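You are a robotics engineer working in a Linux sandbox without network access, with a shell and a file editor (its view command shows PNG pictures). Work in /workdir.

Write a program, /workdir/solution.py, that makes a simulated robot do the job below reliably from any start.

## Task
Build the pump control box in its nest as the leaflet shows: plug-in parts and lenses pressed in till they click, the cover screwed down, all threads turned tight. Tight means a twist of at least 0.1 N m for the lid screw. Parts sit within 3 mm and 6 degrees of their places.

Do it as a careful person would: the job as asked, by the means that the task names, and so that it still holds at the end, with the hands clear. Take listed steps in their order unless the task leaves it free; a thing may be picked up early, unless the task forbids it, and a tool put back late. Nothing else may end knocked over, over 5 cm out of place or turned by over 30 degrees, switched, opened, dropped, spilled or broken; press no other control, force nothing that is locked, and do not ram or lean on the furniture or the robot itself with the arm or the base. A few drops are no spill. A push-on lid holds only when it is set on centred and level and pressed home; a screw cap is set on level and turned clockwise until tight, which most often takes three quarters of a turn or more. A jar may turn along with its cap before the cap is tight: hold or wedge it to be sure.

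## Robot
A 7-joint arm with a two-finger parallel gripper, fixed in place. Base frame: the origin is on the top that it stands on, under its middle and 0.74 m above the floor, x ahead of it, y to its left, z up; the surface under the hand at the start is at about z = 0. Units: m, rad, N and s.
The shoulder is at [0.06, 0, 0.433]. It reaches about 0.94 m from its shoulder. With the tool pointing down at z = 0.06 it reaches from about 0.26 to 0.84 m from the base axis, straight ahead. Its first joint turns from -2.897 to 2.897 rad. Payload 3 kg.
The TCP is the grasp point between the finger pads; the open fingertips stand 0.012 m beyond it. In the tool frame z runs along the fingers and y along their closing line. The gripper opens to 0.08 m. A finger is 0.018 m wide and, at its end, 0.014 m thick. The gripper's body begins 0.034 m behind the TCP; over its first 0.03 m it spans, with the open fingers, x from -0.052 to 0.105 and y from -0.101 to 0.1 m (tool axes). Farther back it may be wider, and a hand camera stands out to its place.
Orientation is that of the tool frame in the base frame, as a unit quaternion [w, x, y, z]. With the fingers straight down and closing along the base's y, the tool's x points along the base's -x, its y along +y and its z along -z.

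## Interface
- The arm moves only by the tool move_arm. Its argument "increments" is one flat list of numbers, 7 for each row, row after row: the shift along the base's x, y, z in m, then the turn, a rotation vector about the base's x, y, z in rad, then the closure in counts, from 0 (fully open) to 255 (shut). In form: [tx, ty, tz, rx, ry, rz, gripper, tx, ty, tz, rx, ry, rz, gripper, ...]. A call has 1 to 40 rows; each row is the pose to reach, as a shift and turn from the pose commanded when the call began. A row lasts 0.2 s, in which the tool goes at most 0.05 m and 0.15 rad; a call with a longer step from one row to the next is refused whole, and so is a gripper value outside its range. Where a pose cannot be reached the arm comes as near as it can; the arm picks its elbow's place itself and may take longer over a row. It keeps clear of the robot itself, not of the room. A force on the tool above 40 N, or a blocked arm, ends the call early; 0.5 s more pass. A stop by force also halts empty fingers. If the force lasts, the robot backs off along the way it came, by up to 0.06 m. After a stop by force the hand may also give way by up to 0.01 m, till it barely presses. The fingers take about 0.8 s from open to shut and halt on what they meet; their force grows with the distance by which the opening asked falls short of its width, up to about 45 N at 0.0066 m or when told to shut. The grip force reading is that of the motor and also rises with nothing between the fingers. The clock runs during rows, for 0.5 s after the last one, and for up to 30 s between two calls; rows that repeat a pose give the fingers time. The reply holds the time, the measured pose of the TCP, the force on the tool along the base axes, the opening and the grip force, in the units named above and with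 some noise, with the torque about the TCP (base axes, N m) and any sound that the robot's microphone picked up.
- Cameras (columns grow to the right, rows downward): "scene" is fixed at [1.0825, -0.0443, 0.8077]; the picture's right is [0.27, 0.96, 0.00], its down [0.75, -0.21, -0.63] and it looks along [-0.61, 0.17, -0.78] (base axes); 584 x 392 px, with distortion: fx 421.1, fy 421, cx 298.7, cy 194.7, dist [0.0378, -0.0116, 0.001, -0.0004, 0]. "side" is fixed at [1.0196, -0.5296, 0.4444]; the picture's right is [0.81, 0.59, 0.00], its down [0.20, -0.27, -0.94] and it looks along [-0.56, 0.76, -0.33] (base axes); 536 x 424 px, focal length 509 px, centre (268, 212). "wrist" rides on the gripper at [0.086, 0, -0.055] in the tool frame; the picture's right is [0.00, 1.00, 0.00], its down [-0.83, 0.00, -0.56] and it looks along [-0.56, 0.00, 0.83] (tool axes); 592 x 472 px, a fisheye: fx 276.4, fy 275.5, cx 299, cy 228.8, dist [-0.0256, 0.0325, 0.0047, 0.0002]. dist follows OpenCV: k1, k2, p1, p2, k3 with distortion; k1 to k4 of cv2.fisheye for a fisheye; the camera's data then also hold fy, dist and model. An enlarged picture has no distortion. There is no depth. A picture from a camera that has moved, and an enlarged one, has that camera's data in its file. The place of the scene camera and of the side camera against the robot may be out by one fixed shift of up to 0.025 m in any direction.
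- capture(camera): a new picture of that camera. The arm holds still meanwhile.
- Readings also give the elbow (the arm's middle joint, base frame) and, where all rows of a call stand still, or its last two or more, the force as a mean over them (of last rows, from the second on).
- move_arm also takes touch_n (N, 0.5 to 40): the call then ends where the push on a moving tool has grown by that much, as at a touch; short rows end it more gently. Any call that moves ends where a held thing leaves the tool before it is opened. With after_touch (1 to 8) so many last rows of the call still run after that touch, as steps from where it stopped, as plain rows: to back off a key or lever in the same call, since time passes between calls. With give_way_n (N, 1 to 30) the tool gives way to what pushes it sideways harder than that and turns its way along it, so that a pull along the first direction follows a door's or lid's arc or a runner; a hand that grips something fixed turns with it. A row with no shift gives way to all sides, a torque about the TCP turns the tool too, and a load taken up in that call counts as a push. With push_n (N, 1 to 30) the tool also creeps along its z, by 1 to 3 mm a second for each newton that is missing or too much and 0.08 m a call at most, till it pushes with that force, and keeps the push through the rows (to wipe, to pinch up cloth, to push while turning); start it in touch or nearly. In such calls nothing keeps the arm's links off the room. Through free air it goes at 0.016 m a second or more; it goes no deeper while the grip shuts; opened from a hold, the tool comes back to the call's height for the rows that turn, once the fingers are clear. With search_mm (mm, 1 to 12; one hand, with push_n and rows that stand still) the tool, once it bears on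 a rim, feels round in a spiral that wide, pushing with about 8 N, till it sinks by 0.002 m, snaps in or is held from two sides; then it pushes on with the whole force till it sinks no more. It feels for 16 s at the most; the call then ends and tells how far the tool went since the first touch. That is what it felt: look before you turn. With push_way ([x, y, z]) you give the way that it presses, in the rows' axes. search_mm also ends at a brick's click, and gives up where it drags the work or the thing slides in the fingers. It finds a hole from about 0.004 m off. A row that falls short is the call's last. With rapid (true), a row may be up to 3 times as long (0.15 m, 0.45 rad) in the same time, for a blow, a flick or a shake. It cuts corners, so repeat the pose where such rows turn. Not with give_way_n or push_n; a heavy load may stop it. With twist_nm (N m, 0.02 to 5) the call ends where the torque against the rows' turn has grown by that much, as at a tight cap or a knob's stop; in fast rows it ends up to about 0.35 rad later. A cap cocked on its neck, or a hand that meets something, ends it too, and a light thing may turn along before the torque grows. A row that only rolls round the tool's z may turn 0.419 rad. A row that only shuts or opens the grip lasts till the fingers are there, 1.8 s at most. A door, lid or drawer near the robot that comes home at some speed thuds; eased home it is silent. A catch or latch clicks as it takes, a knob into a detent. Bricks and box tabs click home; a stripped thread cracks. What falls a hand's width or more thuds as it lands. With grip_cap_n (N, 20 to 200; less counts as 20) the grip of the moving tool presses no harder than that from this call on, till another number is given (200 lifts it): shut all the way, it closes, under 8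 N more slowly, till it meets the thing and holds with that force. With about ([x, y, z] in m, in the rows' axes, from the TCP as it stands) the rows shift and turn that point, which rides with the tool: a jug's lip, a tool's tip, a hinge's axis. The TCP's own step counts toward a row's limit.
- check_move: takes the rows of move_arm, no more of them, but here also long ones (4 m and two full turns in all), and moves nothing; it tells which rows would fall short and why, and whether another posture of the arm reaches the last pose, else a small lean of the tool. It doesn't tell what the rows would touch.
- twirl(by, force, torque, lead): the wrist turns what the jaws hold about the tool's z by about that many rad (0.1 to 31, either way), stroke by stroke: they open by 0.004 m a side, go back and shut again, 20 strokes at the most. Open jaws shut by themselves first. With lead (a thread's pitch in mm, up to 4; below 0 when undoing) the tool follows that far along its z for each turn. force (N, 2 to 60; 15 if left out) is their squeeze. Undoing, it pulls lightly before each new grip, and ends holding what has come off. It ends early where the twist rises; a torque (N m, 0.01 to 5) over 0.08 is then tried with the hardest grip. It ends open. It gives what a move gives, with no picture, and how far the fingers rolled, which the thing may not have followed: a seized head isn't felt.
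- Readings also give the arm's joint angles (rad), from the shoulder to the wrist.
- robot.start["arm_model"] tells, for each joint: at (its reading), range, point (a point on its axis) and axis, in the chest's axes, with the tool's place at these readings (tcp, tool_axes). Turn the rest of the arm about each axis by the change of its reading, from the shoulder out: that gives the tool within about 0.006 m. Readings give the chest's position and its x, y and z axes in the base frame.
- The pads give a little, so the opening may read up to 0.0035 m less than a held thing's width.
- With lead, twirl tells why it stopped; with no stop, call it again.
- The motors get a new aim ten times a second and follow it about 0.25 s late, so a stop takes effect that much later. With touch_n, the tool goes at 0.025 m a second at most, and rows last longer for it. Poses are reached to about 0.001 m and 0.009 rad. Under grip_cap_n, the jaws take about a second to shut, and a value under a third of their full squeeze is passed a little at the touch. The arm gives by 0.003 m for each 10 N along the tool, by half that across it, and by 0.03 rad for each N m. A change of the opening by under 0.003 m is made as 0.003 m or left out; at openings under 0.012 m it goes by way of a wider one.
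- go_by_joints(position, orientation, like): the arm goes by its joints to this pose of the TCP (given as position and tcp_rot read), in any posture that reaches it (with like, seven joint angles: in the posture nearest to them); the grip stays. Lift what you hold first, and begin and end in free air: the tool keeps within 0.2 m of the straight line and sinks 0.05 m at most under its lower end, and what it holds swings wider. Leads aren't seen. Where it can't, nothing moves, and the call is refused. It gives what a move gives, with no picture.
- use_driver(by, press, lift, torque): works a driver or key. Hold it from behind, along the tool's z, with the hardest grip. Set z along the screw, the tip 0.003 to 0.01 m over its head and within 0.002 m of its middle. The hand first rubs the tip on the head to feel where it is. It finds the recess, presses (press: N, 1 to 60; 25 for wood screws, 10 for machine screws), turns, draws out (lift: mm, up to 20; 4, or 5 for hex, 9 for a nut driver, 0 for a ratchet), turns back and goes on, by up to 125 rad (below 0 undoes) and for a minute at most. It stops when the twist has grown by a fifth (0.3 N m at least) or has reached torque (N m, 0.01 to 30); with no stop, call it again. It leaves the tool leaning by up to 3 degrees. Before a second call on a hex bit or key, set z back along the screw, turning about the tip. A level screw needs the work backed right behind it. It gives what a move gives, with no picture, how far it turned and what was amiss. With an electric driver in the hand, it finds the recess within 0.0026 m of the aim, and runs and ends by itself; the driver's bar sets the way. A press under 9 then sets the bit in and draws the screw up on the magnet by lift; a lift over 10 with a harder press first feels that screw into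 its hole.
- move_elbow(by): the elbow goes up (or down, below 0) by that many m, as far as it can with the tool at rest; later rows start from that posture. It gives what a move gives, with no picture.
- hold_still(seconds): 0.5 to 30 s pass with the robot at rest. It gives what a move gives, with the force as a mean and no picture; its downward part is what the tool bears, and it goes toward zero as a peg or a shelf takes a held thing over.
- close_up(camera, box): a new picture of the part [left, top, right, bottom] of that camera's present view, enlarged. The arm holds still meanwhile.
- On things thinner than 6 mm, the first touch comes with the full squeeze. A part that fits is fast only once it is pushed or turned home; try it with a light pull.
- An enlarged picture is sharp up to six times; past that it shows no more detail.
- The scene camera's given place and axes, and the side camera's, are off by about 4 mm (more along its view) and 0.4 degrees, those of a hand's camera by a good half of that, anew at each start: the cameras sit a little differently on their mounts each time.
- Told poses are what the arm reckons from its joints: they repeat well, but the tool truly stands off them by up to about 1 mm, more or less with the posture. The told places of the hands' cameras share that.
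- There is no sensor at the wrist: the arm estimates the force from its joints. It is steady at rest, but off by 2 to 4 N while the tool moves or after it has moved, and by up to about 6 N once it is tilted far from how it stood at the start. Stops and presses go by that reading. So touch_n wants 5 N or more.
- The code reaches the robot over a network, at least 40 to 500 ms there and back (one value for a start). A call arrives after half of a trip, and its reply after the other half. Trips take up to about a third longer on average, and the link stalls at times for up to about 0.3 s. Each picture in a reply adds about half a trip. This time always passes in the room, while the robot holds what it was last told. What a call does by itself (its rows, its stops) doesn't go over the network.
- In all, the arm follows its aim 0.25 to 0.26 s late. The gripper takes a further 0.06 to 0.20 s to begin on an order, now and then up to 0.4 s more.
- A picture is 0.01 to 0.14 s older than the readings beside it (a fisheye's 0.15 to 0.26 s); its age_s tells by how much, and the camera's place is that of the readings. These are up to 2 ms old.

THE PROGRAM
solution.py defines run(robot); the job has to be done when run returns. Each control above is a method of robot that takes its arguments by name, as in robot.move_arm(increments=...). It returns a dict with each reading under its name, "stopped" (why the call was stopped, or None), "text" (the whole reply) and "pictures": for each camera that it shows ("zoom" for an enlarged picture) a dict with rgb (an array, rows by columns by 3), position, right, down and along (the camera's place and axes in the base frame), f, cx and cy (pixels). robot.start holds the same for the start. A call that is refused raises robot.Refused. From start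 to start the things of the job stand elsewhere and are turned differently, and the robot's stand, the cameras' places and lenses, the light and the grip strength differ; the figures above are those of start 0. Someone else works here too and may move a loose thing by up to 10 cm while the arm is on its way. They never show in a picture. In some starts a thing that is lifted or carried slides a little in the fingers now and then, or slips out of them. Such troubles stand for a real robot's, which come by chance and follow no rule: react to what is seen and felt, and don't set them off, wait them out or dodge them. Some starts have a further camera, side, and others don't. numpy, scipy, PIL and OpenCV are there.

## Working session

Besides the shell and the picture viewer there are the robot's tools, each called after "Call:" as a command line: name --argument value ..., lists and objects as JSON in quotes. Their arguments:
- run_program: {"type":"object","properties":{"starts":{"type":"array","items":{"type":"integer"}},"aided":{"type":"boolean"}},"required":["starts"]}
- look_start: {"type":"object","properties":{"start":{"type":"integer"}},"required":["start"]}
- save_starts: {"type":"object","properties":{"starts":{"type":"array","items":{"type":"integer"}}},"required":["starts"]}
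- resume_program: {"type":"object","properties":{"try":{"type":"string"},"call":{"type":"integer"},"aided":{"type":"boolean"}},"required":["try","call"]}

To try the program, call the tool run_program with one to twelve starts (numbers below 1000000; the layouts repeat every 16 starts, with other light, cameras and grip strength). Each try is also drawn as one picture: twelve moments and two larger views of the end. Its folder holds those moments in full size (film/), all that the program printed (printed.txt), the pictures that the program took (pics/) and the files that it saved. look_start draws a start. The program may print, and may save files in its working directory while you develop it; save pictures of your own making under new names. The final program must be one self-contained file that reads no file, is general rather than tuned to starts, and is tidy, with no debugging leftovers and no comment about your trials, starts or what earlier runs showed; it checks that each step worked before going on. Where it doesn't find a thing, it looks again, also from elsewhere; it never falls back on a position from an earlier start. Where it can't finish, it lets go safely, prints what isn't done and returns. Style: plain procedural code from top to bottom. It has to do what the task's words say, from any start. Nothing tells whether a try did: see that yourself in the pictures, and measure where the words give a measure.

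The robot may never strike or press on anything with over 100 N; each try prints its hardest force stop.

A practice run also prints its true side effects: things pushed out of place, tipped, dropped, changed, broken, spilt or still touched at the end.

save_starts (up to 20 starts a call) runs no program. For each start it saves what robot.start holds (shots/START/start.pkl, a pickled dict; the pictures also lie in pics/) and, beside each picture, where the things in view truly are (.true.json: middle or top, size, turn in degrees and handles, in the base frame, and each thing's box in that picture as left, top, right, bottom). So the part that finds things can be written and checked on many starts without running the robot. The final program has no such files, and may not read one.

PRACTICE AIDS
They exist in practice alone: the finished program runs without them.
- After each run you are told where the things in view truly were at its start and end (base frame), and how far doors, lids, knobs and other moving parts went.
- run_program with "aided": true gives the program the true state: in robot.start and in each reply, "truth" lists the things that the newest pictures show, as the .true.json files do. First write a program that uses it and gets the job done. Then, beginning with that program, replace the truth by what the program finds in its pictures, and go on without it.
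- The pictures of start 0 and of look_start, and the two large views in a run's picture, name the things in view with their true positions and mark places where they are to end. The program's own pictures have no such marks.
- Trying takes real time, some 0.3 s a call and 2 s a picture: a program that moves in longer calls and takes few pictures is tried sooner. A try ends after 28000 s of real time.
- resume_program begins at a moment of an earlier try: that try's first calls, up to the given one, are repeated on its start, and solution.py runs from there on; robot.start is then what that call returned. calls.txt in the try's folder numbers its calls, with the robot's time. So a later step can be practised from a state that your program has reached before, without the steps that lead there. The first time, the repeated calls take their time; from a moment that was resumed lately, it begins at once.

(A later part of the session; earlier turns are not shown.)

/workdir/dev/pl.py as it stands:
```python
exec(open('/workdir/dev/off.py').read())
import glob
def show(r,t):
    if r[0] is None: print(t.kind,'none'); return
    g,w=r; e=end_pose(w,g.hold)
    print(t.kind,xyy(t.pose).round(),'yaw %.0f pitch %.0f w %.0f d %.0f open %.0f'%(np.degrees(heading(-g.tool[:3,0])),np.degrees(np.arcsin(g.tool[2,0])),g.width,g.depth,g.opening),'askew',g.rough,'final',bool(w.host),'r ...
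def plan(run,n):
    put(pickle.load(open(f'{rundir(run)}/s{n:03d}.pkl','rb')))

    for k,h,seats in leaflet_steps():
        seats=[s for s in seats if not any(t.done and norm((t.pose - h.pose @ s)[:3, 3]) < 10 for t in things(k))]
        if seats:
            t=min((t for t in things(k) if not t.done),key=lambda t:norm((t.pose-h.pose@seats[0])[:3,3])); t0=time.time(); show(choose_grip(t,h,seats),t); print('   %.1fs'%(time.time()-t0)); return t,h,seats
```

```bash
cd /workdir && cat src/h_job.py
```

```text
# ---------------------------------------------------------------- looking round

# Places to look at, in the nest's frame, and the way to look at each, in degrees.
WIDE_LOOKS = [(0, 200, 90), (-230, 60, 150), (-470, 90, 180), (310, 30, 0), (130, -130, 0), (-230, -130, 180)]
NEAR_LOOKS = [(330, -100, 0), (270, 70, 0), (140, -130, 0), (-200, -140, 180), (-20, -180, 90), (-230, 60, 150),
              (0, 0, 90), (0, 160, 90), (-420, -100, 180), (-470, 120, 180), (470, -130, 0), (450, 150, 0)]


def missing():
    return [thing for thing in cell.things if not thing.sure]


def ring_of_views(height, turns):
    """Pictures of the base from several sides."""
    middle, views = middle_of(cell.base), []
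    for turn in turns:
        yaw = bearing(middle) + turn
        tool = hand(middle * [1, 1, 0] + (95 - 0.3 * height) * toward(yaw) + height * Z, yaw)
        if strain(tool) < 0 and hand_room(tool, cell.opening) > 15:
            travel(tool)
            views.append(enlarge(middle, 135))
    return views


def calibrate(views):
    """Fits the base, either way round, and the camera's place on the hand to the pictures."""
    others = [(STAND, np.eye(4))]
    result = max((fit(views, cell.base.form, cell.base.pose @ at(0, 0, 0, turn), (5, 5, 0.3, 0, 0, 3), (9, 6, 4, 3, 2, 1, 1, 0.6, 0.6),
                      others, eye_slack=(2, 2, 2, 0.1, 0.1, 0.1)) for turn in (0, np.pi)), key=lambda result: result.support)
    cell.base.sure = result.support > 0.6
    if cell.base.sure:
        cell.base.pose, cell.eye = result.pose, result.eye


def find_nest():
    """Sweeps over the bench till something like the base shows, and makes sure from above. Gives those pictures."""
    form, others = cell.base.form, [(STAND, np.eye(4))]
    move(shifted(cell.aim, (380 - cell.aim[2, 3]) * Z))
    for distance, angle in itertools.product((420, 560), np.radians([25, -10, 55, -50, 85])):
        travel(hand(cell.shoulder * [1, 1, 0] + distance * toward(angle) + 380 * Z, angle))
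        view = capture()
        found = [match(view, form, place, 50, form.rests, others) for place in patches(view, cell.base)]
        for result in sorted(found, key=lambda result: -result.support)[:2]:
            cell.base.pose = result.pose
            views = ring_of_views(305, (0.8, -1.5, 3.0))
            if views:
                cell.base.pose = match(views[0], form, result.pose[:3, 3], 30, form.rests, others).pose
                calibrate(views)
            if cell.base.sure:
                return views
            cell.base.pose = None
    raise Impasse("the base is not to be seen")


def look_round(looks, is_sought, radius=None):
    """Goes from look to look, and again from other sides, till nothing that is sought is missing."""
    for turn, (x, y, facing) in itertools.product((0, 100, -100), looks):
        if not any(map(is_sought, missing())):
            return
        place = apply(cell.base.pose, (x + 0.3 * turn, y, 0))
        if look_at(place, 310, heading(cell.base.pose[:3, 0]) + np.radians(facing + turn)):
            scan(enlarge(place, radius) if radius else capture())
    lost = [thing.kind for thing in missing() if is_sought(thing)]
    if lost:
        raise Impasse("nowhere to be seen: " + ", ".join(lost))


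def survey():
    views = find_nest()
    look_round(WIDE_LOOKS, lambda thing: not is_small(thing))
    look_round(NEAR_LOOKS, is_small, radius=150)
    calibrate(views + ring_of_views(130, (3.0, 1.5, 0, -1.5)))
    if not cell.base.sure:
        raise Impasse("the base is not where it was seen")


def examine(thing, place):
    """Looks at a place from several sides. Unless the thing stands there upright, it counts as fallen."""
    facing, views = heading(-cell.tool[:3, 0]), []
    for height, radius, turn in ((170, 110, 0), (170, 110, 1.6), (230, 150, 3.2), (170, 110, -1.6)):
        if (thing.fallen or not thing.sure) and look_at(place, height + 70 * (not is_small(thing)), facing + turn):
            views.append(enlarge(place, radius + 90 * (not is_small(thing))))
            scan(views[-1])
    thing.fallen |= not thing.sure
    if thing.fallen and views:
        make_out(views, thing, place)


def find(thing):
    """Looks for a thing round where it was last, and then farther and farther over the bench."""
    last = middle_of(thing) * [1, 1, 0]
    places = apply(cell.base.pose, list(itertools.product(range(-540, 541, 180), (-180, 0, 180, 330), (0,))))
    for place in [last, *sorted(places, key=lambda place: norm(place - last))]:
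        examine(thing, place)
        if thing.sure:
            return
    raise Impasse(f"the {thing.kind} is nowhere to be seen")


# ---------------------------------------------------------------- taking and putting

def view_for(thing, place):
    return enlarge(place, 85) if is_small(thing) else capture()


def drag_free(thing):
    """Bears on a thing that is hemmed in with the shut fingertips, and draws it to where there is more room."""
    points = apply(thing.pose, thing.form.skin)
    top, options = points[points[:, 2] > points[:, 2].max() - 1].mean(0), []
    for way in np.arange(12) * np.pi / 6:
        shift = (20 if is_small(thing) else 45) * toward(way)
        gain = sum(load_room(thing, shifted(thing.pose, shift + lift * Z)) for lift in (3, 12, 40))
        gain -= 2 * max(norm((top + shift - cell.shoulder)[:2]) - 680, 0)
        for yaw, (pitch, aside) in itertools.product(np.arange(12) * np.pi / 6, ((0, 0), (0, 7), (0, -7), (0.3, 0), (-0.3, 0), (0.7, 0))):
            tool = backed(hand(top + aside * toward(yaw) + 9 * abs(np.sin(pitch)) * Z, yaw, pitch), 12)
            poses = [shifted(tool, 40 * Z), tool, shifted(tool, shift)]
            room = min(hand_room(T, 0, thing) for T in poses) if max(map(strain, poses)) < 0 else 0
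            if room > 1.5:
                options.append((10 * abs(pitch) + abs(aside) - min(room, 8) - gain, len(options), poses, shift))
    if not options:
        raise Setback("there is no room to take it")
    _, _, (above, tool, _), shift = min(options)
    travel(above, 0)
    move(shifted(tool, 6 * Z), step=3, touch_n=8)
    press(8)
    send(glide(cell.aim, shifted(cell.aim, shift), 3), push_n=10, push_way=[0, 0, -1])
    rise_to(above[2, 3])
    thing.pose = shifted(thing.pose, shift)
    lose(thing)


def take(thing, host, seats):
    """Picks a thing up after a last look at it. Gives where it is to go."""
    looked_from = None
    for _ in range(8):
        if not thing.sure:
            find(thing)
        grip, way = choose_grip(thing, host, seats)
        if grip is None:
            drag_free(thing)
            continue
        above = backed(grip.tool, HOVER)
        thing.spoilt.append(grip.tool)
        if looked_from is not None and apart(looked_from, above) < 25:
            break
        if above[2, 0] < -0.2 and thing.doubt > 300 and look_at(middle_of(thing), 110, heading(-above[:3, 0])):
            scan(view_for(thing, middle_of(thing)))
        travel(above, grip.opening)
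        thing.spoilt.pop()
        view, looked_from = view_for(thing, middle_of(thing)), above
        scan(view)
        thing.sure = thing.sure and (thing.loose or recheck(view, thing) is not False)
    else:
        raise Setback("no grip holds good")
    cell.opening = grip.opening
    move(above, step=10)
    move(grip.tool, step=3, touch_n=8)
    if apart(cell.tool, grip.tool) > 3.5:
        raise Setback("the hand does not reach it")
    miss = apply(inv(grip.tool), cell.tool[:3, 3])
    set_fingers(0, grip_cap_n=thing.form.squeeze)
    if not -4 < cell.gap - grip.width < 2:
        raise Setback("the fingers have not found it")
    thing.spoilt.pop()
    if lowest(thing, thing.pose) < 1 and not is_perched(thing):
        thing.stood.append(thing.pose)
    cell.held, cell.grip, cell.width, thing.loose = thing, shifted(grip.hold, -miss * [1, 0, 1]), grip.width, True
    move(above, step=12)
    return way


def is_holding():
    return cell.held is not None and cell.opening == 0 and cell.gap > cell.width - 4


def check_hold():
    if not is_holding():
        raise Setback("it has left the fingers")


def let_go():
    """Opens the fingers as far as there is room, and draws the hand back."""
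    thing, cell.held = cell.held, None
    thing.pose, thing.doubt = cell.tool @ cell.grip, np.inf
    least = release_width(max(cell.width, cell.gap))
    set_fingers(next((least + more for more in (8, 4, 2)
                      if all(hand_room(backed(cell.tool, back), least + more, thing)
                             > min(hand_room(cell.tool, least, thing) - 0.1, 2.5) for back in (0, 12, 30))), least))
    move(backed(cell.aim, 12), backed(cell.aim, HOVER), step=12)


def check_grip(view, thing):
    """Measures whether the thing has slid down in the fingers. The grooves of the pads centre what is round."""
    def measure(slide, slack):
        return fit([view], thing.form, shifted(view.tool @ cell.grip, -slide * Z), slack, (3, 2, 1, 1, 0.6, 0.6),
                   axes=rot(heading(view.tool[:3, 0]) * Z))

    kept = measure(0, (1, 0.3, 0, 0, 0, 0) if thing.form.repeat else (0.1, 0.1, 1, 0, 0, 0))
    slid = max((measure(slide, (1, 0.3, 2, 0, 0 if is_small(thing) else 1, 0)) for slide in (0, 3, 7)),
               key=lambda result: result.support)
    sunk = (view.tool @ cell.grip - slid.pose)[2, 3] > 1.5
    if slid.support > max(kept.support + 0.15, 0.55) and (sunk or not is_small(thing)):
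        cell.grip = inv(view.tool) @ slid.pose
    elif kept.support > 0.5:
        cell.grip = (cell.grip + inv(view.tool) @ kept.pose) / 2


def line_up(thing, way):
    """Measures the thing in the fingers and its host below in one picture, and brings it just over its place."""
    view = view_for(thing, apply(cell.tool, 45 * Z))
    check_hold()
    check_grip(view, thing)
    result = fit([view], way.host.form, way.host.pose, (0.7, 0.7, 0, 0, 0, 0.4), (2, 1, 0.6, 0.6), screens(view, way.host))
    if result.support > 0.35 and result.shown > 0.15:
        way.host.pose = result.pose
    settle(end_pose(way, cell.grip, thing.form.entry + 3))


def standing_proud(way):
    """How far the thing in the fingers is from the bottom of its place."""
    return cell.tool[2, 3] - end_pose(way, cell.grip)[2, 3]


def feel_in(thing, way):
    """Lowers a thing into its seat, feeling round for the opening if it lands on the rim. Gives whether it went in."""
    rim = way.short + 3 if thing.kind == "screw" else thing.form.entry - 0.8
    if way.short:
        send(glide(cell.aim, end_pose(way, cell.grip, way.short), 2), touch_n=6)
    else:
        press(6)
    if standing_proud(way) > rim and is_holding():
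        press(9, rounds=1, search_mm=3)
    check_hold()
    if norm((cell.tool - end_pose(way, cell.grip))[:2, 3]) > 5:
        return False
    if not way.short:
        bear(thing.form.push, end_pose(way, cell.grip)[2, 3] - 3)
        bear(2)
    return clicked() or standing_proud(way) < (4.5 if thing.form.clicks else rim)


def draw_out():
    """Lifts the thing in the fingers straight up. What sticks fast is left where it is."""
    stop = send(glide(cell.aim, shifted(cell.aim, 20 * Z), 2), touch_n=12)
    check_hold()
    if stop:
        bear(0)
        let_go()
        raise Setback("it sticks fast")


def set_aside(thing, way):
    """Sets the thing in the fingers down on the bench, for a better grip."""
    tool = end_pose(way, cell.grip)
    travel(shifted(tool, HOVER * Z))
    move(shifted(tool, 9 * Z), step=12)
    if send(glide(cell.aim, shifted(tool, -1.0 * Z), 1.5), touch_n=5):
        send([shifted(cell.aim, 0.7 * Z)])
    let_go()
    thing.pose = laid_flat(thing, thing.pose)
    lose(thing)


# ---------------------------------------------------------------- building in

def see_in_seat(thing, seat):
    """Looks, if need be from several sides, how a thing stands in its seat."""
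    middle, facing = apply(seat, thing.form.middle), heading(-cell.tool[:3, 0])
    slack = (0.3, 0.3, 3, 0.2, 0.2, 0.2) if is_small(thing) else (1, 1, 2, 1, 1, 1)
    for turn in (0, 1.6, 3.2, -1.6):
        if turn == 0 or look_at(middle, middle[2] + 60 + thing.form.radius, facing + turn):
            view = view_for(thing, middle)
            result = max((fit([view], thing.form, shifted(seat, lift * Z), slack, (2, 1.5, 1, 0.6, 0.6), screens(view, thing))
                          for lift in (0, 4, 8)), key=lambda result: result.support)
            if result.support > 0.57 and norm(apply(result.pose, thing.form.middle)[:2] - middle[:2]) < 3:
                thing.pose, thing.sure, thing.loose = result.pose, True, False
                return
    raise Setback("it is not in its seat")


def seen_proud(thing, seat):
    return (apply(thing.pose, thing.form.skin)[:, 2] - apply(seat, thing.form.skin)[:, 2]).max()


def press_with_fingertips(thing, seat, force):
    """Presses on top of a thing in its seat. Gives how far it then stands over that."""
    top = apply(seat, thing.form.solids[thing.form.handle][:3] * [1, 1, 0] + (thing.form.size[2] + 12) * Z)
    tools = [hand(top, heading(seat[:3, 0]) + turn * np.pi / 2) for turn in range(4)]
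    tool = min((T for T in tools if strain(T) < 0), key=lambda T: apart(T, cell.tool) / 100 - min(hand_room(T, 0, thing), 8))
    travel(shifted(tool, 40 * Z), 0)
    settle(shifted(tool, (max(seen_proud(thing, seat), 0) + 8) * Z))
    press(6)
    if force > 6 and cell.tool[2, 3] > top[2] - 1.8:
        bear(force, top[2] - 2)
    proud = cell.tool[2, 3] - top[2]
    bear(3)
    move(shifted(tool, 40 * Z), step=15)
    return proud


def press_home(thing, seat):
    """Presses a thing down till it is level with its seat and, if it is of that kind, has clicked.

    Gives the seat at the height that was felt.
    """
    proud = press_with_fingertips(thing, seat, thing.form.push)
    if proud > 1.8 or (proud > -1.8 and thing.form.clicks and not clicked()):
        proud = press_with_fingertips(thing, seat, thing.form.push)
    if proud < -6:
        thing.voids.append(middle_of(thing))
    if abs(proud) > 1.8:
        raise Setback("it is not home")
    return shifted(seat, proud * Z)


def wind(head, strokes):
    """Turns a screw clockwise with the hardest grip, stroke by stroke. The pads slip once it is tight."""
    tool = hand(head, bearing(head) + 3.0)
    travel(shifted(tool, 25 * Z), 19)
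    settle(shifted(tool, 9 * Z))
    move(tool, step=2, touch_n=8)
    for _ in range(strokes):
        set_fingers(0, grip_cap_n=200)
        roll(4.6)
        set_fingers(19)
        move(shifted(cell.aim, 2 * Z))
        roll(-4.6)
        move(tool)


def twist_is_felt():
    """Tries the screw between the fingers with a little more than the twist that counts as tight."""
    stop = str(note(cell.robot.twirl(by=3, force=40, torque=0.14, lead=0.1))["stopped"])
    cell.aim, cell.opening = cell.tool, cell.gap
    slipped = re.search(r"at about ([\d.]+) N m", stop)
    return "torque asked" in stop or bool(slipped and float(slipped[1]) > 0.11)


def screw_down(thing, seat):
    """Turns the screw that stands in its hole till it is down and tight, the fingertips just clear of the cover."""
    head = seat[:3, 3] + (thing.form.size[2] - 3.3 + 12) * Z

    def draw_off():
        set_fingers(19)
        rise_to(head[2] + 30)

    for strokes in (7, 3, 3, 3, 3):
        try:
            wind(head, strokes)
            tight = twist_is_felt()
            draw_off()
            if abs(press_with_fingertips(thing, seat, 6)) < 1.0 and tight:
                wind(head, 2)
                draw_off()
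                return
        except Setback as trouble:
            print(f"screw: {trouble}")
            draw_off()
    raise Setback("it does not come tight")


def set_in(thing, way):
    """Puts the thing in the fingers into its seat. Gives how far over that it was felt."""
    for _ in range(2):
        travel(end_pose(way, cell.grip, HOVER))
        line_up(thing, way)
        if feel_in(thing, way):
            felt = standing_proud(way)
            let_go()
            return felt
        draw_out()
    raise Setback("it does not go in")


def make_fast(thing, seat, felt):
    """Makes sure that a thing in its seat is home."""
    if not (clicked() and abs(felt) < 2.5):
        if np.isfinite(felt):
            see_in_seat(thing, seat)
        if thing.kind == "screw":
            seat = shifted(seat, -THREAD * Z)
            screw_down(thing, seat)
        elif thing.kind != "grommet" or felt > 1.5 or seen_proud(thing, seat) > 2.5:
            seat = press_home(thing, seat)
    thing.pose, thing.sure, thing.loose, thing.done = seat, True, False, True


def way_fallen_into(thing, host, seats, height):
    """The seat, if any, in which a thing stands upright and no higher than that."""
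    for seat, turn in itertools.product(seats, (0, thing.form.repeat)):
        off = inv(host.pose @ seat @ at(0, 0, 0, turn)) @ thing.pose
        if norm(off[:2, 3]) < 2.5 and off[2, 3] < height and off[2, 2] > 0.98 and (off[0, 0] > 0.99 or not thing.form.repeat):
            return SimpleNamespace(host=host, seat=seat, place=seat @ at(0, 0, 0, turn))
    return None


def recover():
    """After a setback: gets clear of the work and frees the hand."""
    thing = cell.held
    if thing and not is_holding():
        thing.pose, cell.held = cell.tool @ cell.grip, None
        lose(thing)
    if not cell.held:
        if cell.opening == 0:
            set_fingers(cell.gap + 5)
        send(glide(cell.aim, backed(cell.aim, 40 * (cell.tool[2, 3] < 150)), 10))
        return
    if load_room(thing, cell.tool @ cell.grip) < 1:
        draw_out()
    grip, now = SimpleNamespace(tool=cell.tool, hold=cell.grip, width=cell.width), posture(cell.tool @ cell.grip)
    ways = (best_way(thing, grip, stagings(thing, cell.grip, free_spots(thing), wanted), 1) for wanted in (now, 1, 0, 2))
    way = next(filter(None, ways), None)
    if not way:
        raise Setback("there is no place to set it down")
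    set_aside(thing, way)


def build_in(kind, host, seats):
    """Builds one thing of a kind into one of the free seats, which is then struck off.

    After any setback the thing is looked at afresh. Found in its seat, it is pressed there; if that was in vain, it is taken out.
    """
    thing = min((thing for thing in things(kind) if not thing.done),
                key=lambda thing: norm((thing.pose - host.pose @ seats[0])[:3, 3]))
    thing.seats = [host.pose @ seat for seat in seats if not thing.form.clicks]
    hindered = pressed = False
    for _ in range(20):
        try:
            if hindered:
                recover()
            hindered, way, felt, cell.heard = False, None, np.inf, ""
            if not thing.sure:
                find(thing)
                way = way_fallen_into(thing, host, seats, 1.5 if pressed else thing.form.entry)
            pressed = bool(way)
            if not way:
                way = take(thing, host, seats)
                if not way.host:
                    set_aside(thing, way)
                    continue
                felt = set_in(thing, way)
            make_fast(thing, host.pose @ way.place, felt)
            seats[:] = [seat for seat in seats if seat is not way.seat]
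            return
        except Setback as trouble:
            print(f"{kind}: {trouble}")
            hindered = True
            if thing is not cell.held:
                lose(thing)
    raise Impasse(f"the {kind} cannot be built in")


def leaflet_steps():
    """In the leaflet's order: the kind of thing, what it goes into, and its seats there."""
    base, board, cover = (things(kind)[0] for kind in ("base", "board", "cover"))
    return [("grommet", base, [at(x, -74.5, 14) for x in (-46, 0, 46)]),
            ("board", base, [at(0, 8, 20)]),
            *((kind, board, [at(x, y, 2) for _, x, y in sockets])
              for kind, sockets in itertools.groupby(SOCKETS, lambda socket: socket[0])),
            ("cover", base, [at(0, 0, 32)]),
            ("screw", cover, [at(x, 0, 26) for x in (-86, 86)]),
            ("green lens", cover, [at(-26, -48, 36)]),
            ("red lens", cover, [at(26, -48, 36)])]


def begin(robot):
    picture = robot.start["pictures"]["wrist"]
    cell.robot, cell.heard, cell.held, cell.opening, cell.eye = robot, "", None, 80, np.eye(4)
    note(robot.start)
    cell.aim, cell.mount = cell.tool, inv(cell.tool) @ told_pose(picture)
    cell.shoulder = 1000 * np.array(robot.start["chest position"]) + 60 * X
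    cell.lens = view_of(picture)
    pixels = picture["rgb"].reshape(-1, 3).astype(float)
    plain = pixels[(pixels.min(1) > 0.65 * pixels.max(1)) & (pixels.max(1) > 50) & (pixels.max(1) < 245)]
    cell.grey = np.median(plain / plain[:, 1:2], 0)
    cell.things = [new_thing(number, kind) for number, kind in enumerate(KINDS)]
    cell.base = things("base")[0]


def run(robot):
    begin(robot)
    steps = leaflet_steps()
    try:
        survey()
        for kind, host, seats in steps:
            while seats:
                build_in(kind, host, seats)
        print("The box is built.")
    except (Impasse, Setback, robot.Refused) as trouble:
        print(f"Stopped: {trouble}. Not built in: {', '.join(kind for kind, _, seats in steps for _ in seats)}.")
        with contextlib.suppress(Setback, robot.Refused):
            recover()
    with contextlib.suppress(Setback):
        rise_to(200)
```

```bash
cd /workdir && grep BAD /tmp/mt1.txt; nproc; cat dev/hooks.py; cat dev/mk.sh; cat /tmp/a.py
```

```text
BAD 48 354 relay [633. 248.  15.] P1 tilt 0 0.68/0.83 err 99.0 41s | was  [633.5 248.5  14.5] P1 tilt 0 0.68/0.83 None
BAD 49 150 screw NONE 35s | was  NONE [465. -72.  78.]
BAD 49 163 screw NONE 36s | was  NONE [465. -72.  78.]
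BAD 49 219 screw [ 574. -196.   86.] P0 tilt 0 0.68/0.86 err 99.0 36s | was  NONE None
BAD 49 232 screw NONE 35s | was  NONE [465. -72.  78.]
BAD 49 247 screw [ 612. -270.    4.] P1 tilt 0 0.43/0.72 err 99.0 36s | was  NONE None
BAD 51 915 mains plug [773.  86.   6.] P1 tilt 0 0.52/0.89 err 99.0 11s | was  [774.1  85.1   6. ] P1 tilt 0 0.60/0.89 None
BAD 52 87 grommet [336. -11.   6.] P1 tilt 0 0.65/1.00 err 99.0 7s | was  [336.4 -11.4   5.5] P1 tilt 0 0.65/1.00 None
BAD 52 432 grommet [233. 248.   6.] P1 tilt 0 0.48/0.84 err 2.6 37s | was  [233.  247.    7.6] P1 tilt 3 0.67/0.97 [233. 247.   8.]
BAD 52 1656 fuse [520.  26.  12.] P0 tilt 0 0.54/0.86 err 99.0 27s | was  [520.   25.7  12. ] P0 tilt 0 0.54/0.87 None
BAD 52 1726 sensor plug NONE 68s | was  NONE [588. 247.   6.]
BAD 53 460 board [411. 382.  35.] P0 tilt 22 0.71/0.98 err 99.0 16s | was  NONE None
BAD 53 473 board [412. 382.  35.] P0 tilt 22 0.73/0.98 err 99.0 8s | was  NONE None
BAD 53 500 board [411. 382.  34.] P0 tilt 22 0.69/0.98 err 99.0 16s | was  NONE None
BAD 53 485 board [412. 382.  35.] P0 tilt 22 0.71/0.91 err 189.7 16s | was  NONE [227. 343.  14.]
BAD 54 687 fuse [617. 262.  12.] P2 tilt 0 0.68/1.00 err 99.0 39s | was  [616.7 261.9  12. ] P2 tilt 0 0.68/1.00 None
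2


# ================================================================ development hooks
import pickle, time, sys, traceback, os
np.set_printoptions(precision=1, suppress=True, linewidth=200)
DEV = SimpleNamespace(n=0, t=0, calls=0, fits=[], t0=time.time())
def P(*a):
    with open('log.txt', 'a') as f: f.write(' '.join(map(str, ('%4.0f c%d' % (DEV.t, DEV.calls), *a))) + '\n')
def xyy(T): return np.array([*T[:3, 3], np.degrees(heading(T[:3, 0]))])
def six(T): return np.r_[T[:3, 3], np.degrees(rotvec(T[:3, :3]))]
_note = note
def note(r):
    DEV.t = r.get('t', DEV.t); DEV.calls += 1
    _note(r)
    if r.get('truth') and r.get('pictures'): DEV.truth = r['truth']
    with open('trace.txt', 'a') as f:
        who = [x.name for x in traceback.extract_stack()[-6:-1] if x.name not in ('g', 'send', '<module>')][-2:]
        lean = wrist_roll(cell.tool) if hasattr(cell, 'shoulder') else (0, np.zeros(3))
        f.write('c%d %.1f %s %s roll %.2f lean %s gap %.1f F %s q %s %s\n' % (DEV.calls, DEV.t, '/'.join(who), cell.tool[:3, 3], lean[0], np.degrees(lean[1][:2]), cell.gap, cell.force,
                np.round(r.get('joint angles', []), 2).tolist(), ' '.join(l for l in str(r.get('text')).split('\n') if 'short' in l or 'reach' in l)[:300]))
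    if 'fingers rolled' in r: P('   twirl', r['fingers rolled'], r.get('strokes'), cell.tool[:3, 3], cell.force)
    if r.get('stopped') or r.get('heard'): P('   >>', str(r.get('stopped'))[:150], r.get('heard') or '', cell.tool[:3, 3], 'gap %.1f' % cell.gap, cell.force)
    return r
def state():
    ix = lambda t: None if t is None else t.number
    return dict(things=[{k: v for k, v in vars(t).items() if k != 'form'} for t in getattr(cell, 'things', [])], held=ix(cell.held),
                **{k: getattr(cell, k, None) for k in ('shoulder', 'eye', 'grey', 'grip', 'width', 'opening', 'aim', 'mount', 'tool', 'gap')})
_view_of = view_of
def view_of(p):
    v = _view_of(p); DEV.n += 1; v.n = DEV.calls - 1
    cv2.imwrite('v%03d.png' % v.n, v.rgb[:, :, ::-1])
    pickle.dump(({k: x for k, x in vars(v).items() if k not in ('soft', 'tints', 'rgb')}, state()), open('v%03d.pkl' % v.n, 'wb'))
    return v
def wrapf(name, show):
    f = globals()[name]
    def g(*a, **k):
        t = time.process_time(); r = f(*a, **k); s = show(r, *a, **k)
        if s is not None: P(name, s, '(%.1fs)' % (time.process_time() - t) if time.process_time() - t > 1.5 else '')
        return r
    globals()[name] = g
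_fit = fit
def fit(views, form, pose, *a, **k):
    r = _fit(views, form, pose, *a, **k)
    who = sys._getframe(1); who = who.f_back if who.f_code.co_name == '<genexpr>' else who
    DEV.fits.append(r.support); DEV.best = max(DEV.fits[-3:])
    if who.f_code.co_name not in ('match', 'recheck', 'measure', 'see_in_seat', 'match_in_space', 'make_out', '<listcomp>'):
        P('   fit', who.f_code.co_name, [n for n in SHAPES if SHAPES[n] is form][0], 'v%d' % views[0].n, '%.2f/%.2f' % (r.support, r.shown), six(inv(pose) @ r.pose))
    return r
_scan = scan
def scan(v):
    t = time.process_time(); old = {x.number: (x.sure, x.pose) for x in cell.things}; _scan(v); o = []
    for x in cell.things:
        s, p = old[x.number]
        if s and not x.sure: o.append('LOST ' + x.kind)
        elif x.sure and (not s or norm((p - x.pose)[:3, 3]) > 3): o.append(('MOVED ' if s else '') + x.kind + str(xyy(x.pose).round().astype(int)) + ('' if posture(x.pose) == 0 or x.kind == 'leaflet' else ' P%d' % posture(x.pose)))
    if o or time.process_time() - t > 3: P('scan v%d' % v.n, '; '.join(o), '(%.1fs)' % (time.process_time() - t))
wrapf('calibrate', lambda r, v: f'{len(v)} base {xyy(cell.base.pose)} eye {cell.eye[:3, 3]} {np.degrees(rotvec(cell.eye[:3, :3])).round(2).tolist()} mounts {np.array([(inv(w.tool) @ w.told)[:3, 3] for w in v[:3]]).ravel()}')
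wrapf('choose_grip', lambda r, t, h, s: 'none' if r[0] is None else f'{t.kind} at {xyy(t.pose)} yaw {np.degrees(heading(-r[0].tool[:3, 0])):.0f} pitch {np.degrees(np.arcsin(r[0].tool[2, 0])):.0f} side {np.degrees(np.arcsin(r[0].tool[2, 1])):.0f} w {r[0].width:.0f} d {r[0].depth:.0f} open {r[0].opening:.0f} askew {r[0].rough} final {bool(r[1].host)} short {r[1].short} P{posture(t.pose)}>{posture(r[1].place)}')
wrapf('press', lambda r, f, **k: f'{f} {cell.tool[:3, 3]} F {cell.force}' if f > 4 else None)
_bear = bear
def bear(f, *a):
    n = DEV.calls; _bear(f, *a)
    if f > 6: P('bear', f, DEV.calls - n, cell.tool[:3, 3], 'F', cell.force)
wrapf('feel_in', lambda r, t, w: f'proud {standing_proud(w):.1f}')
wrapf('take', lambda r, *a: f'gap {cell.gap:.1f}')
wrapf('press_with_fingertips', lambda r, *a: '%.1f' % r)
wrapf('see_in_seat', lambda r, t, s: f'v{DEV.calls - 1} {DEV.best:.2f} {six(inv(s) @ t.pose)}')
def truth_of(t):
    names = {'grommet': 'cable grommet', 'board': 'control board', 'cover': 'control box cover', 'fuse': 'fuse carrier', 'relay': 'motor relay', 'module': 'program module', 'capacitor': 'plug-in capacitor', 'green lens': 'green lamp lens', 'red lens': 'red lamp lens', 'screw': 'lid screw'}
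    return [np.round(1000 * np.array(x.get('centre', x.get('top'))), 1).tolist() for x in DEV.truth if x['name'] == names.get(t.kind, t.kind)]
DEV.truth = []
_make_out = make_out
def make_out(vs, t, p):
    pickle.dump((state(), [v.n for v in vs], t.number, p, truth_of(t)), open('m%03d.pkl' % (DEV.calls - 1), 'wb'))
    t0 = time.process_time(); _make_out(vs, t, p)
    s = _fit(vs, t.form, t.pose, (0.01,) * 6, (0.6,), screens(vs[0], t)) if t.sure else None
    P('make_out', t.kind, [v.n for v in vs], 'at', p.round(), *((middle_of(t), 'P%d tilt %.0f' % (posture(t.pose), np.degrees(norm(toppling(t, t.pose)))), '%.2f/%.2f' % (s.support, s.shown)) if t.sure else ('NONE',)), 'true', truth_of(t), '(%.0fs)' % (time.process_time() - t0))
wrapf('drag_free', lambda r, t: f'{xyy(t.pose)}')
_check_grip = check_grip
def check_grip(v, t):
    g = cell.grip; DEV.fits = []; _check_grip(v, t); P('check_grip v%d kept %.2f slid %.2f' % (v.n, DEV.fits[0], max(DEV.fits[1:])), (cell.grip - g)[:3, 3], np.degrees(rotvec(cell.grip[:3, :3] @ g[:3, :3].T)))
_build_in = build_in
def build_in(kind, host, seat):
    pickle.dump(state(), open('s%03d.pkl' % (DEV.calls - 1), 'wb')); P('====', kind, 'real %.0f' % (time.time() - DEV.t0)); _build_in(kind, host, seat)
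_run = run
def run(robot):
    try: _run(robot)
    except Exception: traceback.print_exc(file=sys.stdout)
    P('END real %.0f' % (time.time() - DEV.t0))
    sys.stdout.write('real %.0f ' % (time.time() - DEV.t0) + ' | '.join(DEV.said)[-500:] + '\n')
DEV.said = []
def print(*a):
    DEV.said.append('c%d ' % DEV.calls + ' '.join(map(str, a))[:70]); P('PRINT', *a)
cd /workdir; cat src/*.py > /tmp/sol.py
if [ "$1" != final ]; then cat dev/hooks.py >> /tmp/sol.py; [ -n "$1" ] && cat "$1" >> /tmp/sol.py; fi
cp /tmp/sol.py solution.py; python3 -m py_compile solution.py && wc -l solution.py
exec(open('/workdir/dev/pl.py').read())
seen=set()
for d in sorted(glob.glob('/workdir/runs/03[5-9]_start*')):
    lay=int(d.split('start')[1])%16
    ss=sorted(glob.glob(d+'/s[0-9]*.pkl'))
    if lay in seen or not ss: continue
    seen.add(lay); put(pickle.load(open(ss[0],'rb'))); o=[]
    for k,h,seats in leaflet_steps():
        while seats:
            t=min((t for t in things(k) if not t.done),key=lambda t:norm((t.pose-h.pose@seats[0])[:3,3]))
            g,w=choose_grip(t,h,seats)
            if g is None or not w.host: o.append(f'{k}:{"NONE" if g is None else "staged"}{xyy(t.pose)[:2].round()}'); s=seats[0]; t.pose=h.pose@s
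            else:
                s=w.seat
                if strain(backed(g.tool,HOVER))>-0.05: o.append(f'{k} near({strain(backed(g.tool,HOVER)):.2f},p{np.degrees(np.arcsin(g.tool[2,0])):.0f})')
                t.pose=h.pose@w.place
            t.done=True; seats[:]=[x for x in seats if x is not s]
    print(lay,d[-11:],o,flush=True)
```

```bash
cd /workdir && cat dev/pl.py; sed -i "s#ss=sorted(glob.glob(d+'/s\[0-9\]\*.pkl'))#ss=sorted(glob.glob(d+'/s[0-9]*.pkl'),key=lambda s:int(s.split('/s')[-1][:-4]))#" /tmp/a.py; timeout 560 python3 /tmp/a.py
```

```text
exec(open('/workdir/dev/off.py').read())
import glob
def show(r,t):
    if r[0] is None: print(t.kind,'none'); return
    g,w=r; e=end_pose(w,g.hold)
    print(t.kind,xyy(t.pose).round(),'yaw %.0f pitch %.0f w %.0f d %.0f open %.0f'%(np.degrees(heading(-g.tool[:3,0])),np.degrees(np.arcsin(g.tool[2,0])),g.width,g.depth,g.opening),'askew',g.rough,'final',bool(w.host),'room pick %.1f put %.1f'%(hand_room(g.tool,g.opening,t),hand_room(e,release_width(g.width),t)),'put yaw %.0f'%np.degrees(heading(-e[:3,0])), g.hold[:3,3].round(1))
def plan(run,n):
    put(pickle.load(open(f'{rundir(run)}/s{n:03d}.pkl','rb')))

    for k,h,seats in leaflet_steps():
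        seats=[s for s in seats if not any(t.done and norm((t.pose - h.pose @ s)[:3, 3]) < 10 for t in things(k))]
        if seats:
            t=min((t for t in things(k) if not t.done),key=lambda t:norm((t.pose-h.pose@seats[0])[:3,3])); t0=time.time(); show(choose_grip(t,h,seats),t); print('   %.1fs'%(time.time()-t0)); return t,h,seatsTraceback (most recent call last):
  File "/tmp/a.py", line 10, in <module>
    t=min((t for t in things(k) if not t.done),key=lambda t:norm((t.pose-h.pose@seats[0])[:3,3]))
ValueError: min() iterable argument is empty
```

```bash
cd /workdir && cat dev/off.py; ls runs/035_start*/s*.pkl | head -30
```

```text
import sys,glob,pickle,time,os
G=globals()
for f in sorted(glob.glob('/workdir/src/[a-z]_*.py')): exec(compile(open(f).read(),f,'exec'),G)
np.set_printoptions(precision=2,suppress=True,linewidth=170)
cell.mount=frame((86, 0, -55), np.array([[0, 1, 0], [-0.8269, 0, -0.5624], [-0.5624, 0, 0.8269]]).T); cell.eye=np.eye(4); cell.shoulder=np.array([60.,0,433])
def V(s,n):
    v=pickle.load(open(f'/workdir/data/{s}/{n}.pkl' if not n.startswith('/') else n,'rb')); v.pose=v.told@cell.eye; v.soft=cv2.GaussianBlur(np.sqrt(v.rgb.astype(np.float32)),(0,0),0.8); v.tints={}; v.name=n; return v
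def TRUTH(s): return pickle.load(open(f'/workdir/data/{s}/truth.pkl','rb'))
NAMES={'cable grommet':'grommet','control board':'board','control box cover':'cover','fuse carrier':'fuse','motor relay':'relay','program module':'module','plug-in capacitor':'capacitor','green lamp lens':'green lens','red lamp lens':'red lens','lid screw':'screw'}
def tpose(t):
    c=np.array(t['centre'])*1000; k=NAMES.get(t['name'],t['name']); return k,at(c[0],c[1],4 if k in('screw','green lens','red lens') else 0,np.radians(t['yaw']))
def draw(v,form,pose,im=None,s=1,col=(255,0,255),others=()):
    if im is None: im=cv2.resize(v.rgb,None,fx=s,fy=s,interpolation=cv2.INTER_CUBIC)[:,:,::-1].copy()
    e=outline(v,form,pose,others)
    for u,o in zip((e.spots+.5)*s-.5,e.outer):
        cv2.circle(im,tuple((u*16).astype(int)),16,col if o else (0,255,255),-1,cv2.LINE_AA,4)
    return im
def sheet(ims,cols,out='/workdir/pics/m.png',size=None):
    if size: ims=[cv2.resize(i,None,fx=size/i.shape[1],fy=size/i.shape[1],interpolation=cv2.INTER_AREA) for i in ims]
    H=max(i.shape[0] for i in ims);W=max(i.shape[1] for i in ims)
    ims=[cv2.copyMakeBorder(i,0,H-i.shape[0],0,W-i.shape[1],0) for i in ims]
    while len(ims)%cols: ims.append(np.zeros_like(ims[0]))
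    cv2.imwrite(out,np.vstack([np.hstack(ims[i:i+cols]) for i in range(0,len(ims),cols)]))
def label(im,t):
    cv2.putText(im,t,(4,22),0,0.8,(0,0,0),4); cv2.putText(im,t,(4,22),0,0.8,(0,255,255),2); return im
def xyy(T): return np.array([*T[:3,3],np.degrees(heading(T[:3,0]))])

def balance(s):
    flat=V(s,'sw2').rgb.reshape(-1,3).astype(float); plain=flat[(flat.min(1)>0.65*flat.max(1))&(flat.max(1)>50)&(flat.max(1)<245)]
    cell.grey=np.median(plain/plain[:,1:2],0)
def ortho(v,F,x0,x1,y0,y1,res,step=10):
    a,b=np.meshgrid(np.arange(x0,x1,res),np.arange(y1,y0,-res)); uv=project(v,apply(F,np.stack([a,b,0*a],-1))).astype(np.float32)
    im=cv2.remap(v.rgb,uv,None,cv2.INTER_CUBIC)[:,:,::-1].copy()
    for x in range(-2000,2000,step):
        if x0<x<x1:
            cv2.putText(im,str(x),(int((x-x0)/res)-12,12),0,0.35,(0,255,255),1) if x%(2*step)==0 else 0
            for y in range(-2000,2000,step):
                if y0<y<y1:
                    cv2.circle(im,(int(round((x-x0)/res)),int(round((y1-y)/res))),1,(255,0,255),-1)
                    if x-step<=x0 and y%(2*step)==0: cv2.putText(im,str(y),(0,int((y1-y)/res)+4),0,0.35,(0,255,255),1)
    return im
def tune(build,p,steps,cases,rounds=3,slack=(3,3,0,0,0,3),reaches=(1.5,.8,.8)):
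    # cases: list of (start,[views],pose,eye)
    p=dict(p)
    def val(p,upd=False):
        f=build(**p); o=[]
        for c in cases:
            cell.eye,cell.grey=c['eye'],c['grey']; r=fit(c['views'],f,c['pose'],slack,reaches,c.get('others',())); o.append(r.support)
            if upd: c['pose']=r.pose
        return np.mean(o)
    val(p,True); best=val(p,True); print('start',round(best,4))
    for k in range(rounds):
        for n,h in steps.items():
            h=h/2**k
            for it in range(5):
                a,b=val({**p,n:p[n]-h}),val({**p,n:p[n]+h})
                if max(a,b)<=best: break
                p[n]+=h if b>a else -h; val(p,True); best=val(p)
        print(round(best,4),{n:round(v,2) for n,v in p.items()})
    return p
def case(s,names,pose):
    EY=pickle.load(open('/workdir/dev/eyes.pkl','rb')); cell.eye=EY[s][0]; balance(s)
    return dict(views=[V(s,n) for n in names],pose=pose,eye=cell.eye,grey=cell.grey,s=s)
def fresh():
    cell.things=[new_thing(*it) for it in enumerate(KINDS)]; cell.base=things('base')[0]; cell.held=None
def drawall(v):
    im=None
    for t in cell.things:
        if t.sure and t is not cell.held: im=draw(v,t.form,t.pose,im,others=screens(v,t))
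    return im if im is not None else v.rgb[:,:,::-1].copy()

def rundir(run):
    run=str(run)
    if run.startswith('/'): return run
    a,_,b=run.partition('_')
    return sorted(glob.glob(f'/workdir/runs/{int(a):03d}_start'+(b or '*')))[0]
def load(run,n,restore=True):
    d=rundir(run)
    vv,st=pickle.load(open(f'{d}/v{n:03d}.pkl','rb')); v=SimpleNamespace(**vv)
    v.rgb=cv2.imread(f'{d}/v{n:03d}.png')[:,:,::-1].copy(); v.soft=cv2.GaussianBlur(np.sqrt(v.rgb.astype(np.float32)),(0,0),0.8); v.tints={}
    if restore: put(st)
    return v
def put(st):
    for k,x in st.items():
        if k not in('things','held') and x is not None: setattr(cell,k,x)
    cell.things=[SimpleNamespace(**{**vars(new_thing(t['number'],t['kind'])),**t}) for t in st['things']]
    cell.held=None if st['held'] is None else cell.things[st['held']]
    if cell.things: cell.base=things('base')[0]
def known(v,s=1):
    im=cv2.resize(v.rgb,None,fx=s,fy=s,interpolation=cv2.INTER_CUBIC)[:,:,::-1].copy()
    for t in cell.things:
        if t.pose is not None: draw(v,t.form,v.tool@cell.grip if t is cell.held else t.pose,im,s,(255,0,255) if t.sure else (0,0,255))
    return label(im,'v%d'%v.n)ls: cannot access 'runs/035_start*/s*.pkl': No such file or directory
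```

```bash
cd /workdir && ls runs | tr '\n' ' '; for d in runs/03[6-9]_start*; do echo $d $(ls $d | grep '^s[0-9]' | head -3); done | head -40; df -h /workdir | tail -1
```

```text
002_start13 003_start13 004_start13 005_start13 006_start13 007_start13 008_start13 009_start13 010_start3 010_start7 011_start13 012_start7 013_start7 014_start7 015_start7 016_start0 016_start1 016_start2 016_start3 016_start4 016_start5 016_start6 016_start7 017_start0 018_start1 018_start10 018_start11 018_start12 018_start2 018_start3 018_start4 018_start5 018_start6 018_start7 018_start8 018_start9 019_start13 019_start14 019_start15 020_start2 021_start2 022_start2 023_start2 024_start2 025_start2 026_start2 027_start2 028_start0 028_start13 028_start3 028_start8 029_start8 030_start8 031_start8 032_start14 032_start8 033_start17 033_start21 033_start22 033_start29 034_start22 035_start17 036_start17 037_start22 038_start34 038_start35 038_start36 038_start38 038_start39 038_start40 038_start41 038_start42 038_start43 038_start44 038_start46 038_start47 039_start48 039_start49 039_start50 039_start51 039_start52 039_start53 039_start54 039_start55 039_start56 039_start57 039_start58 039_start59 runs/036_start17
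runs/037_start22 s107.pkl s148.pkl
runs/038_start34 s058.pkl s078.pkl s102.pkl
runs/038_start35 s094.pkl s115.pkl s138.pkl
runs/038_start36 s056.pkl
runs/038_start38 s056.pkl s077.pkl s102.pkl
runs/038_start39 s055.pkl s078.pkl s098.pkl
runs/038_start40 s056.pkl s083.pkl s104.pkl
runs/038_start41 s055.pkl s082.pkl s103.pkl
runs/038_start42 s057.pkl s079.pkl s104.pkl
runs/038_start43 s056.pkl s076.pkl s096.pkl
runs/038_start44 s056.pkl s079.pkl s100.pkl
runs/038_start46 s082.pkl s106.pkl s128.pkl
runs/038_start47 s056.pkl s085.pkl s119.pkl
runs/039_start48 s057.pkl s080.pkl s1041.pkl
runs/039_start49 s058.pkl s089.pkl s191.pkl
runs/039_start50 s055.pkl s260.pkl s503.pkl
runs/039_start51 s056.pkl s132.pkl s174.pkl
runs/039_start52 s057.pkl s1179.pkl s1588.pkl
runs/039_start53 s059.pkl s328.pkl s382.pkl
runs/039_start54 s056.pkl s077.pkl s127.pkl
runs/039_start55 s056.pkl s079.pkl s1018.pkl
runs/039_start56 s056.pkl s086.pkl s108.pkl
runs/039_start57 s056.pkl s178.pkl s282.pkl
runs/039_start58 s056.pkl s089.pkl s163.pkl
runs/039_start59 s061.pkl s126.pkl s210.pkl
/dev/vda        252G  6.8G   75G   9% /
```

```bash
cd /workdir && sed -i "s#runs/03\[5-9\]_start\*#runs/03[89]_start*#" /tmp/a.py; timeout 570 python3 /tmp/a.py
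```

```text
2 038_start34 ['grommet:staged[190. 126.]']
3 038_start35 []
4 038_start36 ['grommet:staged[170. 148.]']
6 038_start38 ['grommet:staged[171. 180.]', 'fuse:staged[829. 148.]']
7 038_start39 ['capacitor:staged[781. 247.]', 'fuse:staged[825. 157.]']
8 038_start40 ['fuse:staged[ 717. -414.]']
9 038_start41 ['grommet near(-0.01,p-20)', 'capacitor:staged[788. 358.]', 'cover:NONE[-11. 270.]']
10 038_start42 ['grommet:staged[206. 142.]', 'grommet:staged[192.  89.]', 'capacitor:staged[791. 351.]', 'fuse:staged[870. 183.]']
11 038_start43 ['grommet near(-0.03,p20)', 'grommet:staged[180.  90.]', 'fuse:staged[805. 192.]']
12 038_start44 ['fuse:staged[865. 174.]', 'cover:NONE[ -8. 318.]']
14 038_start46 ['grommet:staged[218.  47.]', 'board near(-0.05,p10)', 'fuse near(-0.05,p-28)', 'fuse:staged[ 711. -419.]']
15 038_start47 ['grommet:staged[230. -58.]', 'grommet:staged[226.  20.]', 'module:staged[ 768. -242.]', 'fuse:staged[ 668. -506.]']
0 039_start48 ['grommet:staged[177.  57.]', 'fuse:staged[861. 190.]']
1 039_start49 ['grommet near(-0.02,p10)', 'fuse:staged[ 711. -452.]']
5 039_start53 ['fuse:staged[790. 209.]']
```

```bash
cd /workdir && diff <(sed -n '/^def strain/,/^def look_at/p' /tmp/src_039/g_plan.py) <(sed -n '/^def strain/,/^def look_at/p' src/g_plan.py); grep -n "cover" runs/038_start41/log.txt runs/038_start44/log.txt runs/039_start57/log.txt | head -30
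```

```text
11c11
<     return max((span - 706) / 200, (215 - span) / 200, -1.85 - turn, turn - 3.4, -0.48 - bend,
---
>     return max((span - 706) / 200, (226 - span) / 100, -1.85 - turn, turn - 3.4, -0.48 - bend,
15,16c15,16
< def travel(goal, opening=None):
<     """Goes to a tool pose by the lowest way that is clear, for the hand and for what it holds."""
---
> def route_to(goal):
>     """The corners of the lowest way to a tool pose that is clear, for the hand and for what it holds."""
24,27d23
<     if abs(cell.joints[4]) > 2:
<         turn_wrist_back()
<     if opening is not None:
<         cell.opening = opening
40,46c36
<                 move(*corners, goal, step=30 if cell.held else 45)
<                 raise_elbow()
<                 if apart(cell.tool, goal) > 4:
<                     move(goal, goal)
<                 if apart(cell.tool, goal) > 4:
<                     raise Setback("the arm does not reach its pose")
<                 return
---
>                 return corners
47a38,52
> 
> 
> def travel(goal, opening=None):
>     if opening is not None:
>         cell.opening = opening
>     for stuck in (False, True):
>         if stuck or abs(cell.joints[2]) > 1.5 or abs(cell.joints[4]) > 2:
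>             untangle()
>         move(*route_to(goal), goal, step=30 if cell.held else 45)
>         raise_elbow()
>         if apart(cell.tool, goal) > 4:
>             move(goal, goal)
>         if apart(cell.tool, goal) < 4:
>             return
>     raise Setback("the arm does not reach its pose")
runs/038_start41/log.txt:5:  37 c21 scan v20 cover[-11 268   0   8] (1.1s)
runs/038_start41/log.txt:155: 675 c383 ==== cover real 922
runs/038_start41/log.txt:158: 683 c385 PRINT cover: stopped in row 10: the force on the tool changed by as much as was asked; the commanded pose now lies on the row's line, as far along as the tool got
runs/038_start41/log.txt:161: 689 c388 PRINT cover: stopped in row 10: the force on the tool passed its limit at 40 N (the readings are from after the stop); the commanded pose is now the measured one
runs/038_start41/log.txt:164: 697 c392 PRINT cover: stopped in row 7: the force on the tool passed its limit at 40 N (the readings are from after the stop); the commanded pose is now the measured one
runs/038_start41/log.txt:167: 704 c395 PRINT cover: stopped in row 11: the force on the tool passed its limit at 47 N (the readings are from after the stop); the commanded pose is now the measured one
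runs/038_start41/log.txt:170: 710 c398 PRINT cover: stopped in row 11: the force on the tool passed its limit at 68 N (the readings are from after the stop); the commanded pose is now the measured one
runs/038_start41/log.txt:173: 717 c401 PRINT cover: stopped in row 10: the force on the tool passed its limit at 40 N (the readings are from after the stop); the commanded pose is now the measured one
runs/038_start41/log.txt:176: 723 c404 PRINT cover: stopped in row 11: the force on the tool passed its limit at 40 N (the readings are from after the stop); the commanded pose is now the measured one
runs/038_start41/log.txt:179: 729 c407 PRINT cover: stopped in row 11: the force on the tool passed its limit at 50 N (the readings are from after the stop); the commanded pose is now the measured one
runs/038_start41/log.txt:182: 736 c410 PRINT cover: stopped in row 11: the force on the tool changed by as much as was asked; the commanded pose now lies on the row's line, as far along as the tool got
runs/038_start41/log.txt:185: 742 c413 PRINT cover: stopped in row 11: the force on the tool changed by as much as was asked; the commanded pose now lies on the row's line, as far along as the tool got
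runs/038_start41/log.txt:188: 748 c416 PRINT cover: stopped in row 11: the force on the tool changed by as much as was asked; the commanded pose now lies on the row's line, as far along as the tool got
runs/038_start41/log.txt:191: 755 c419 PRINT cover: stopped in row 11: the force on the tool passed its limit at 40 N (the readings are from after the stop); the commanded pose is now the measured one
runs/038_start41/log.txt:192: 755 c419 PRINT Stopped: the cover cannot be built in. Not built in: cover, screw, screw, green lens, red lens.
runs/038_start44/log.txt:4:  32 c18 scan v17 cover[ -9 318   0  12]; leaflet[450 500 135  -6]; board[212 284   0  -9]; strip[627 299   0   0]; green lens[627 299   4   0]; red lens[672 299   4   0]; screw[717 299   4   0]; screw[762 299   4   0] (2.4s)
runs/038_start44/log.txt:139: 662 c365 ==== cover real 908
runs/038_start44/log.txt:141: 677 c372 scan v371 cover[-17 357   0  12] (0.8s)
runs/038_start44/log.txt:142: 677 c372 choose_grip cover at [-17.  356.5   0.   11.5] yaw -168 pitch 0 w 37 d 13 open 49 askew False final True short 0 
runs/038_start44/log.txt:143: 683 c375 choose_grip cover at [-16.4 358.4   0.   11.6] yaw -168 pitch 0 w 37 d 13 open 49 askew False final True short 0 
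runs/038_start44/log.txt:145: 691 c379 PRINT cover: stopped in row 6: the held thing left the tool; the commanded pose is now the measured one
runs/038_start44/log.txt:146: 696 c384 scan v383 cover[-27 377   0   6] (1.2s)
runs/038_start44/log.txt:147: 696 c384 choose_grip cover at [-27.  377.2   0.    6.3] yaw -174 pitch 0 w 37 d 13 open 49 askew False final True short 0 
runs/038_start44/log.txt:148: 700 c387 choose_grip cover at [-26.5 377.3   0.    6.5] yaw -174 pitch 0 w 37 d 13 open 49 askew False final True short 0 
runs/038_start44/log.txt:164: 764 c425    fit line_up cover v424 0.64/0.49 [-0.7  0.3  0.   0.   0.  -0.1]
runs/038_start44/log.txt:177: 946 c538    fit line_up cover v537 0.62/0.67 [-0.1  1.   0.   0.   0.  -0.2]
runs/038_start44/log.txt:190:1122 c648    fit line_up cover v647 0.70/0.54 [-1.3 -1.8  0.   0.   0.  -0.2]
runs/038_start44/log.txt:201:1158 c667    fit line_up cover v666 0.68/0.51 [-0.5 -0.   0.   0.   0.   0.2]
runs/039_start57/log.txt:5:  37 c21 scan v20 cover[-10 270   0   7] (0.6s)
runs/039_start57/log.txt:15: 110 c57 ==== cover real 170
```

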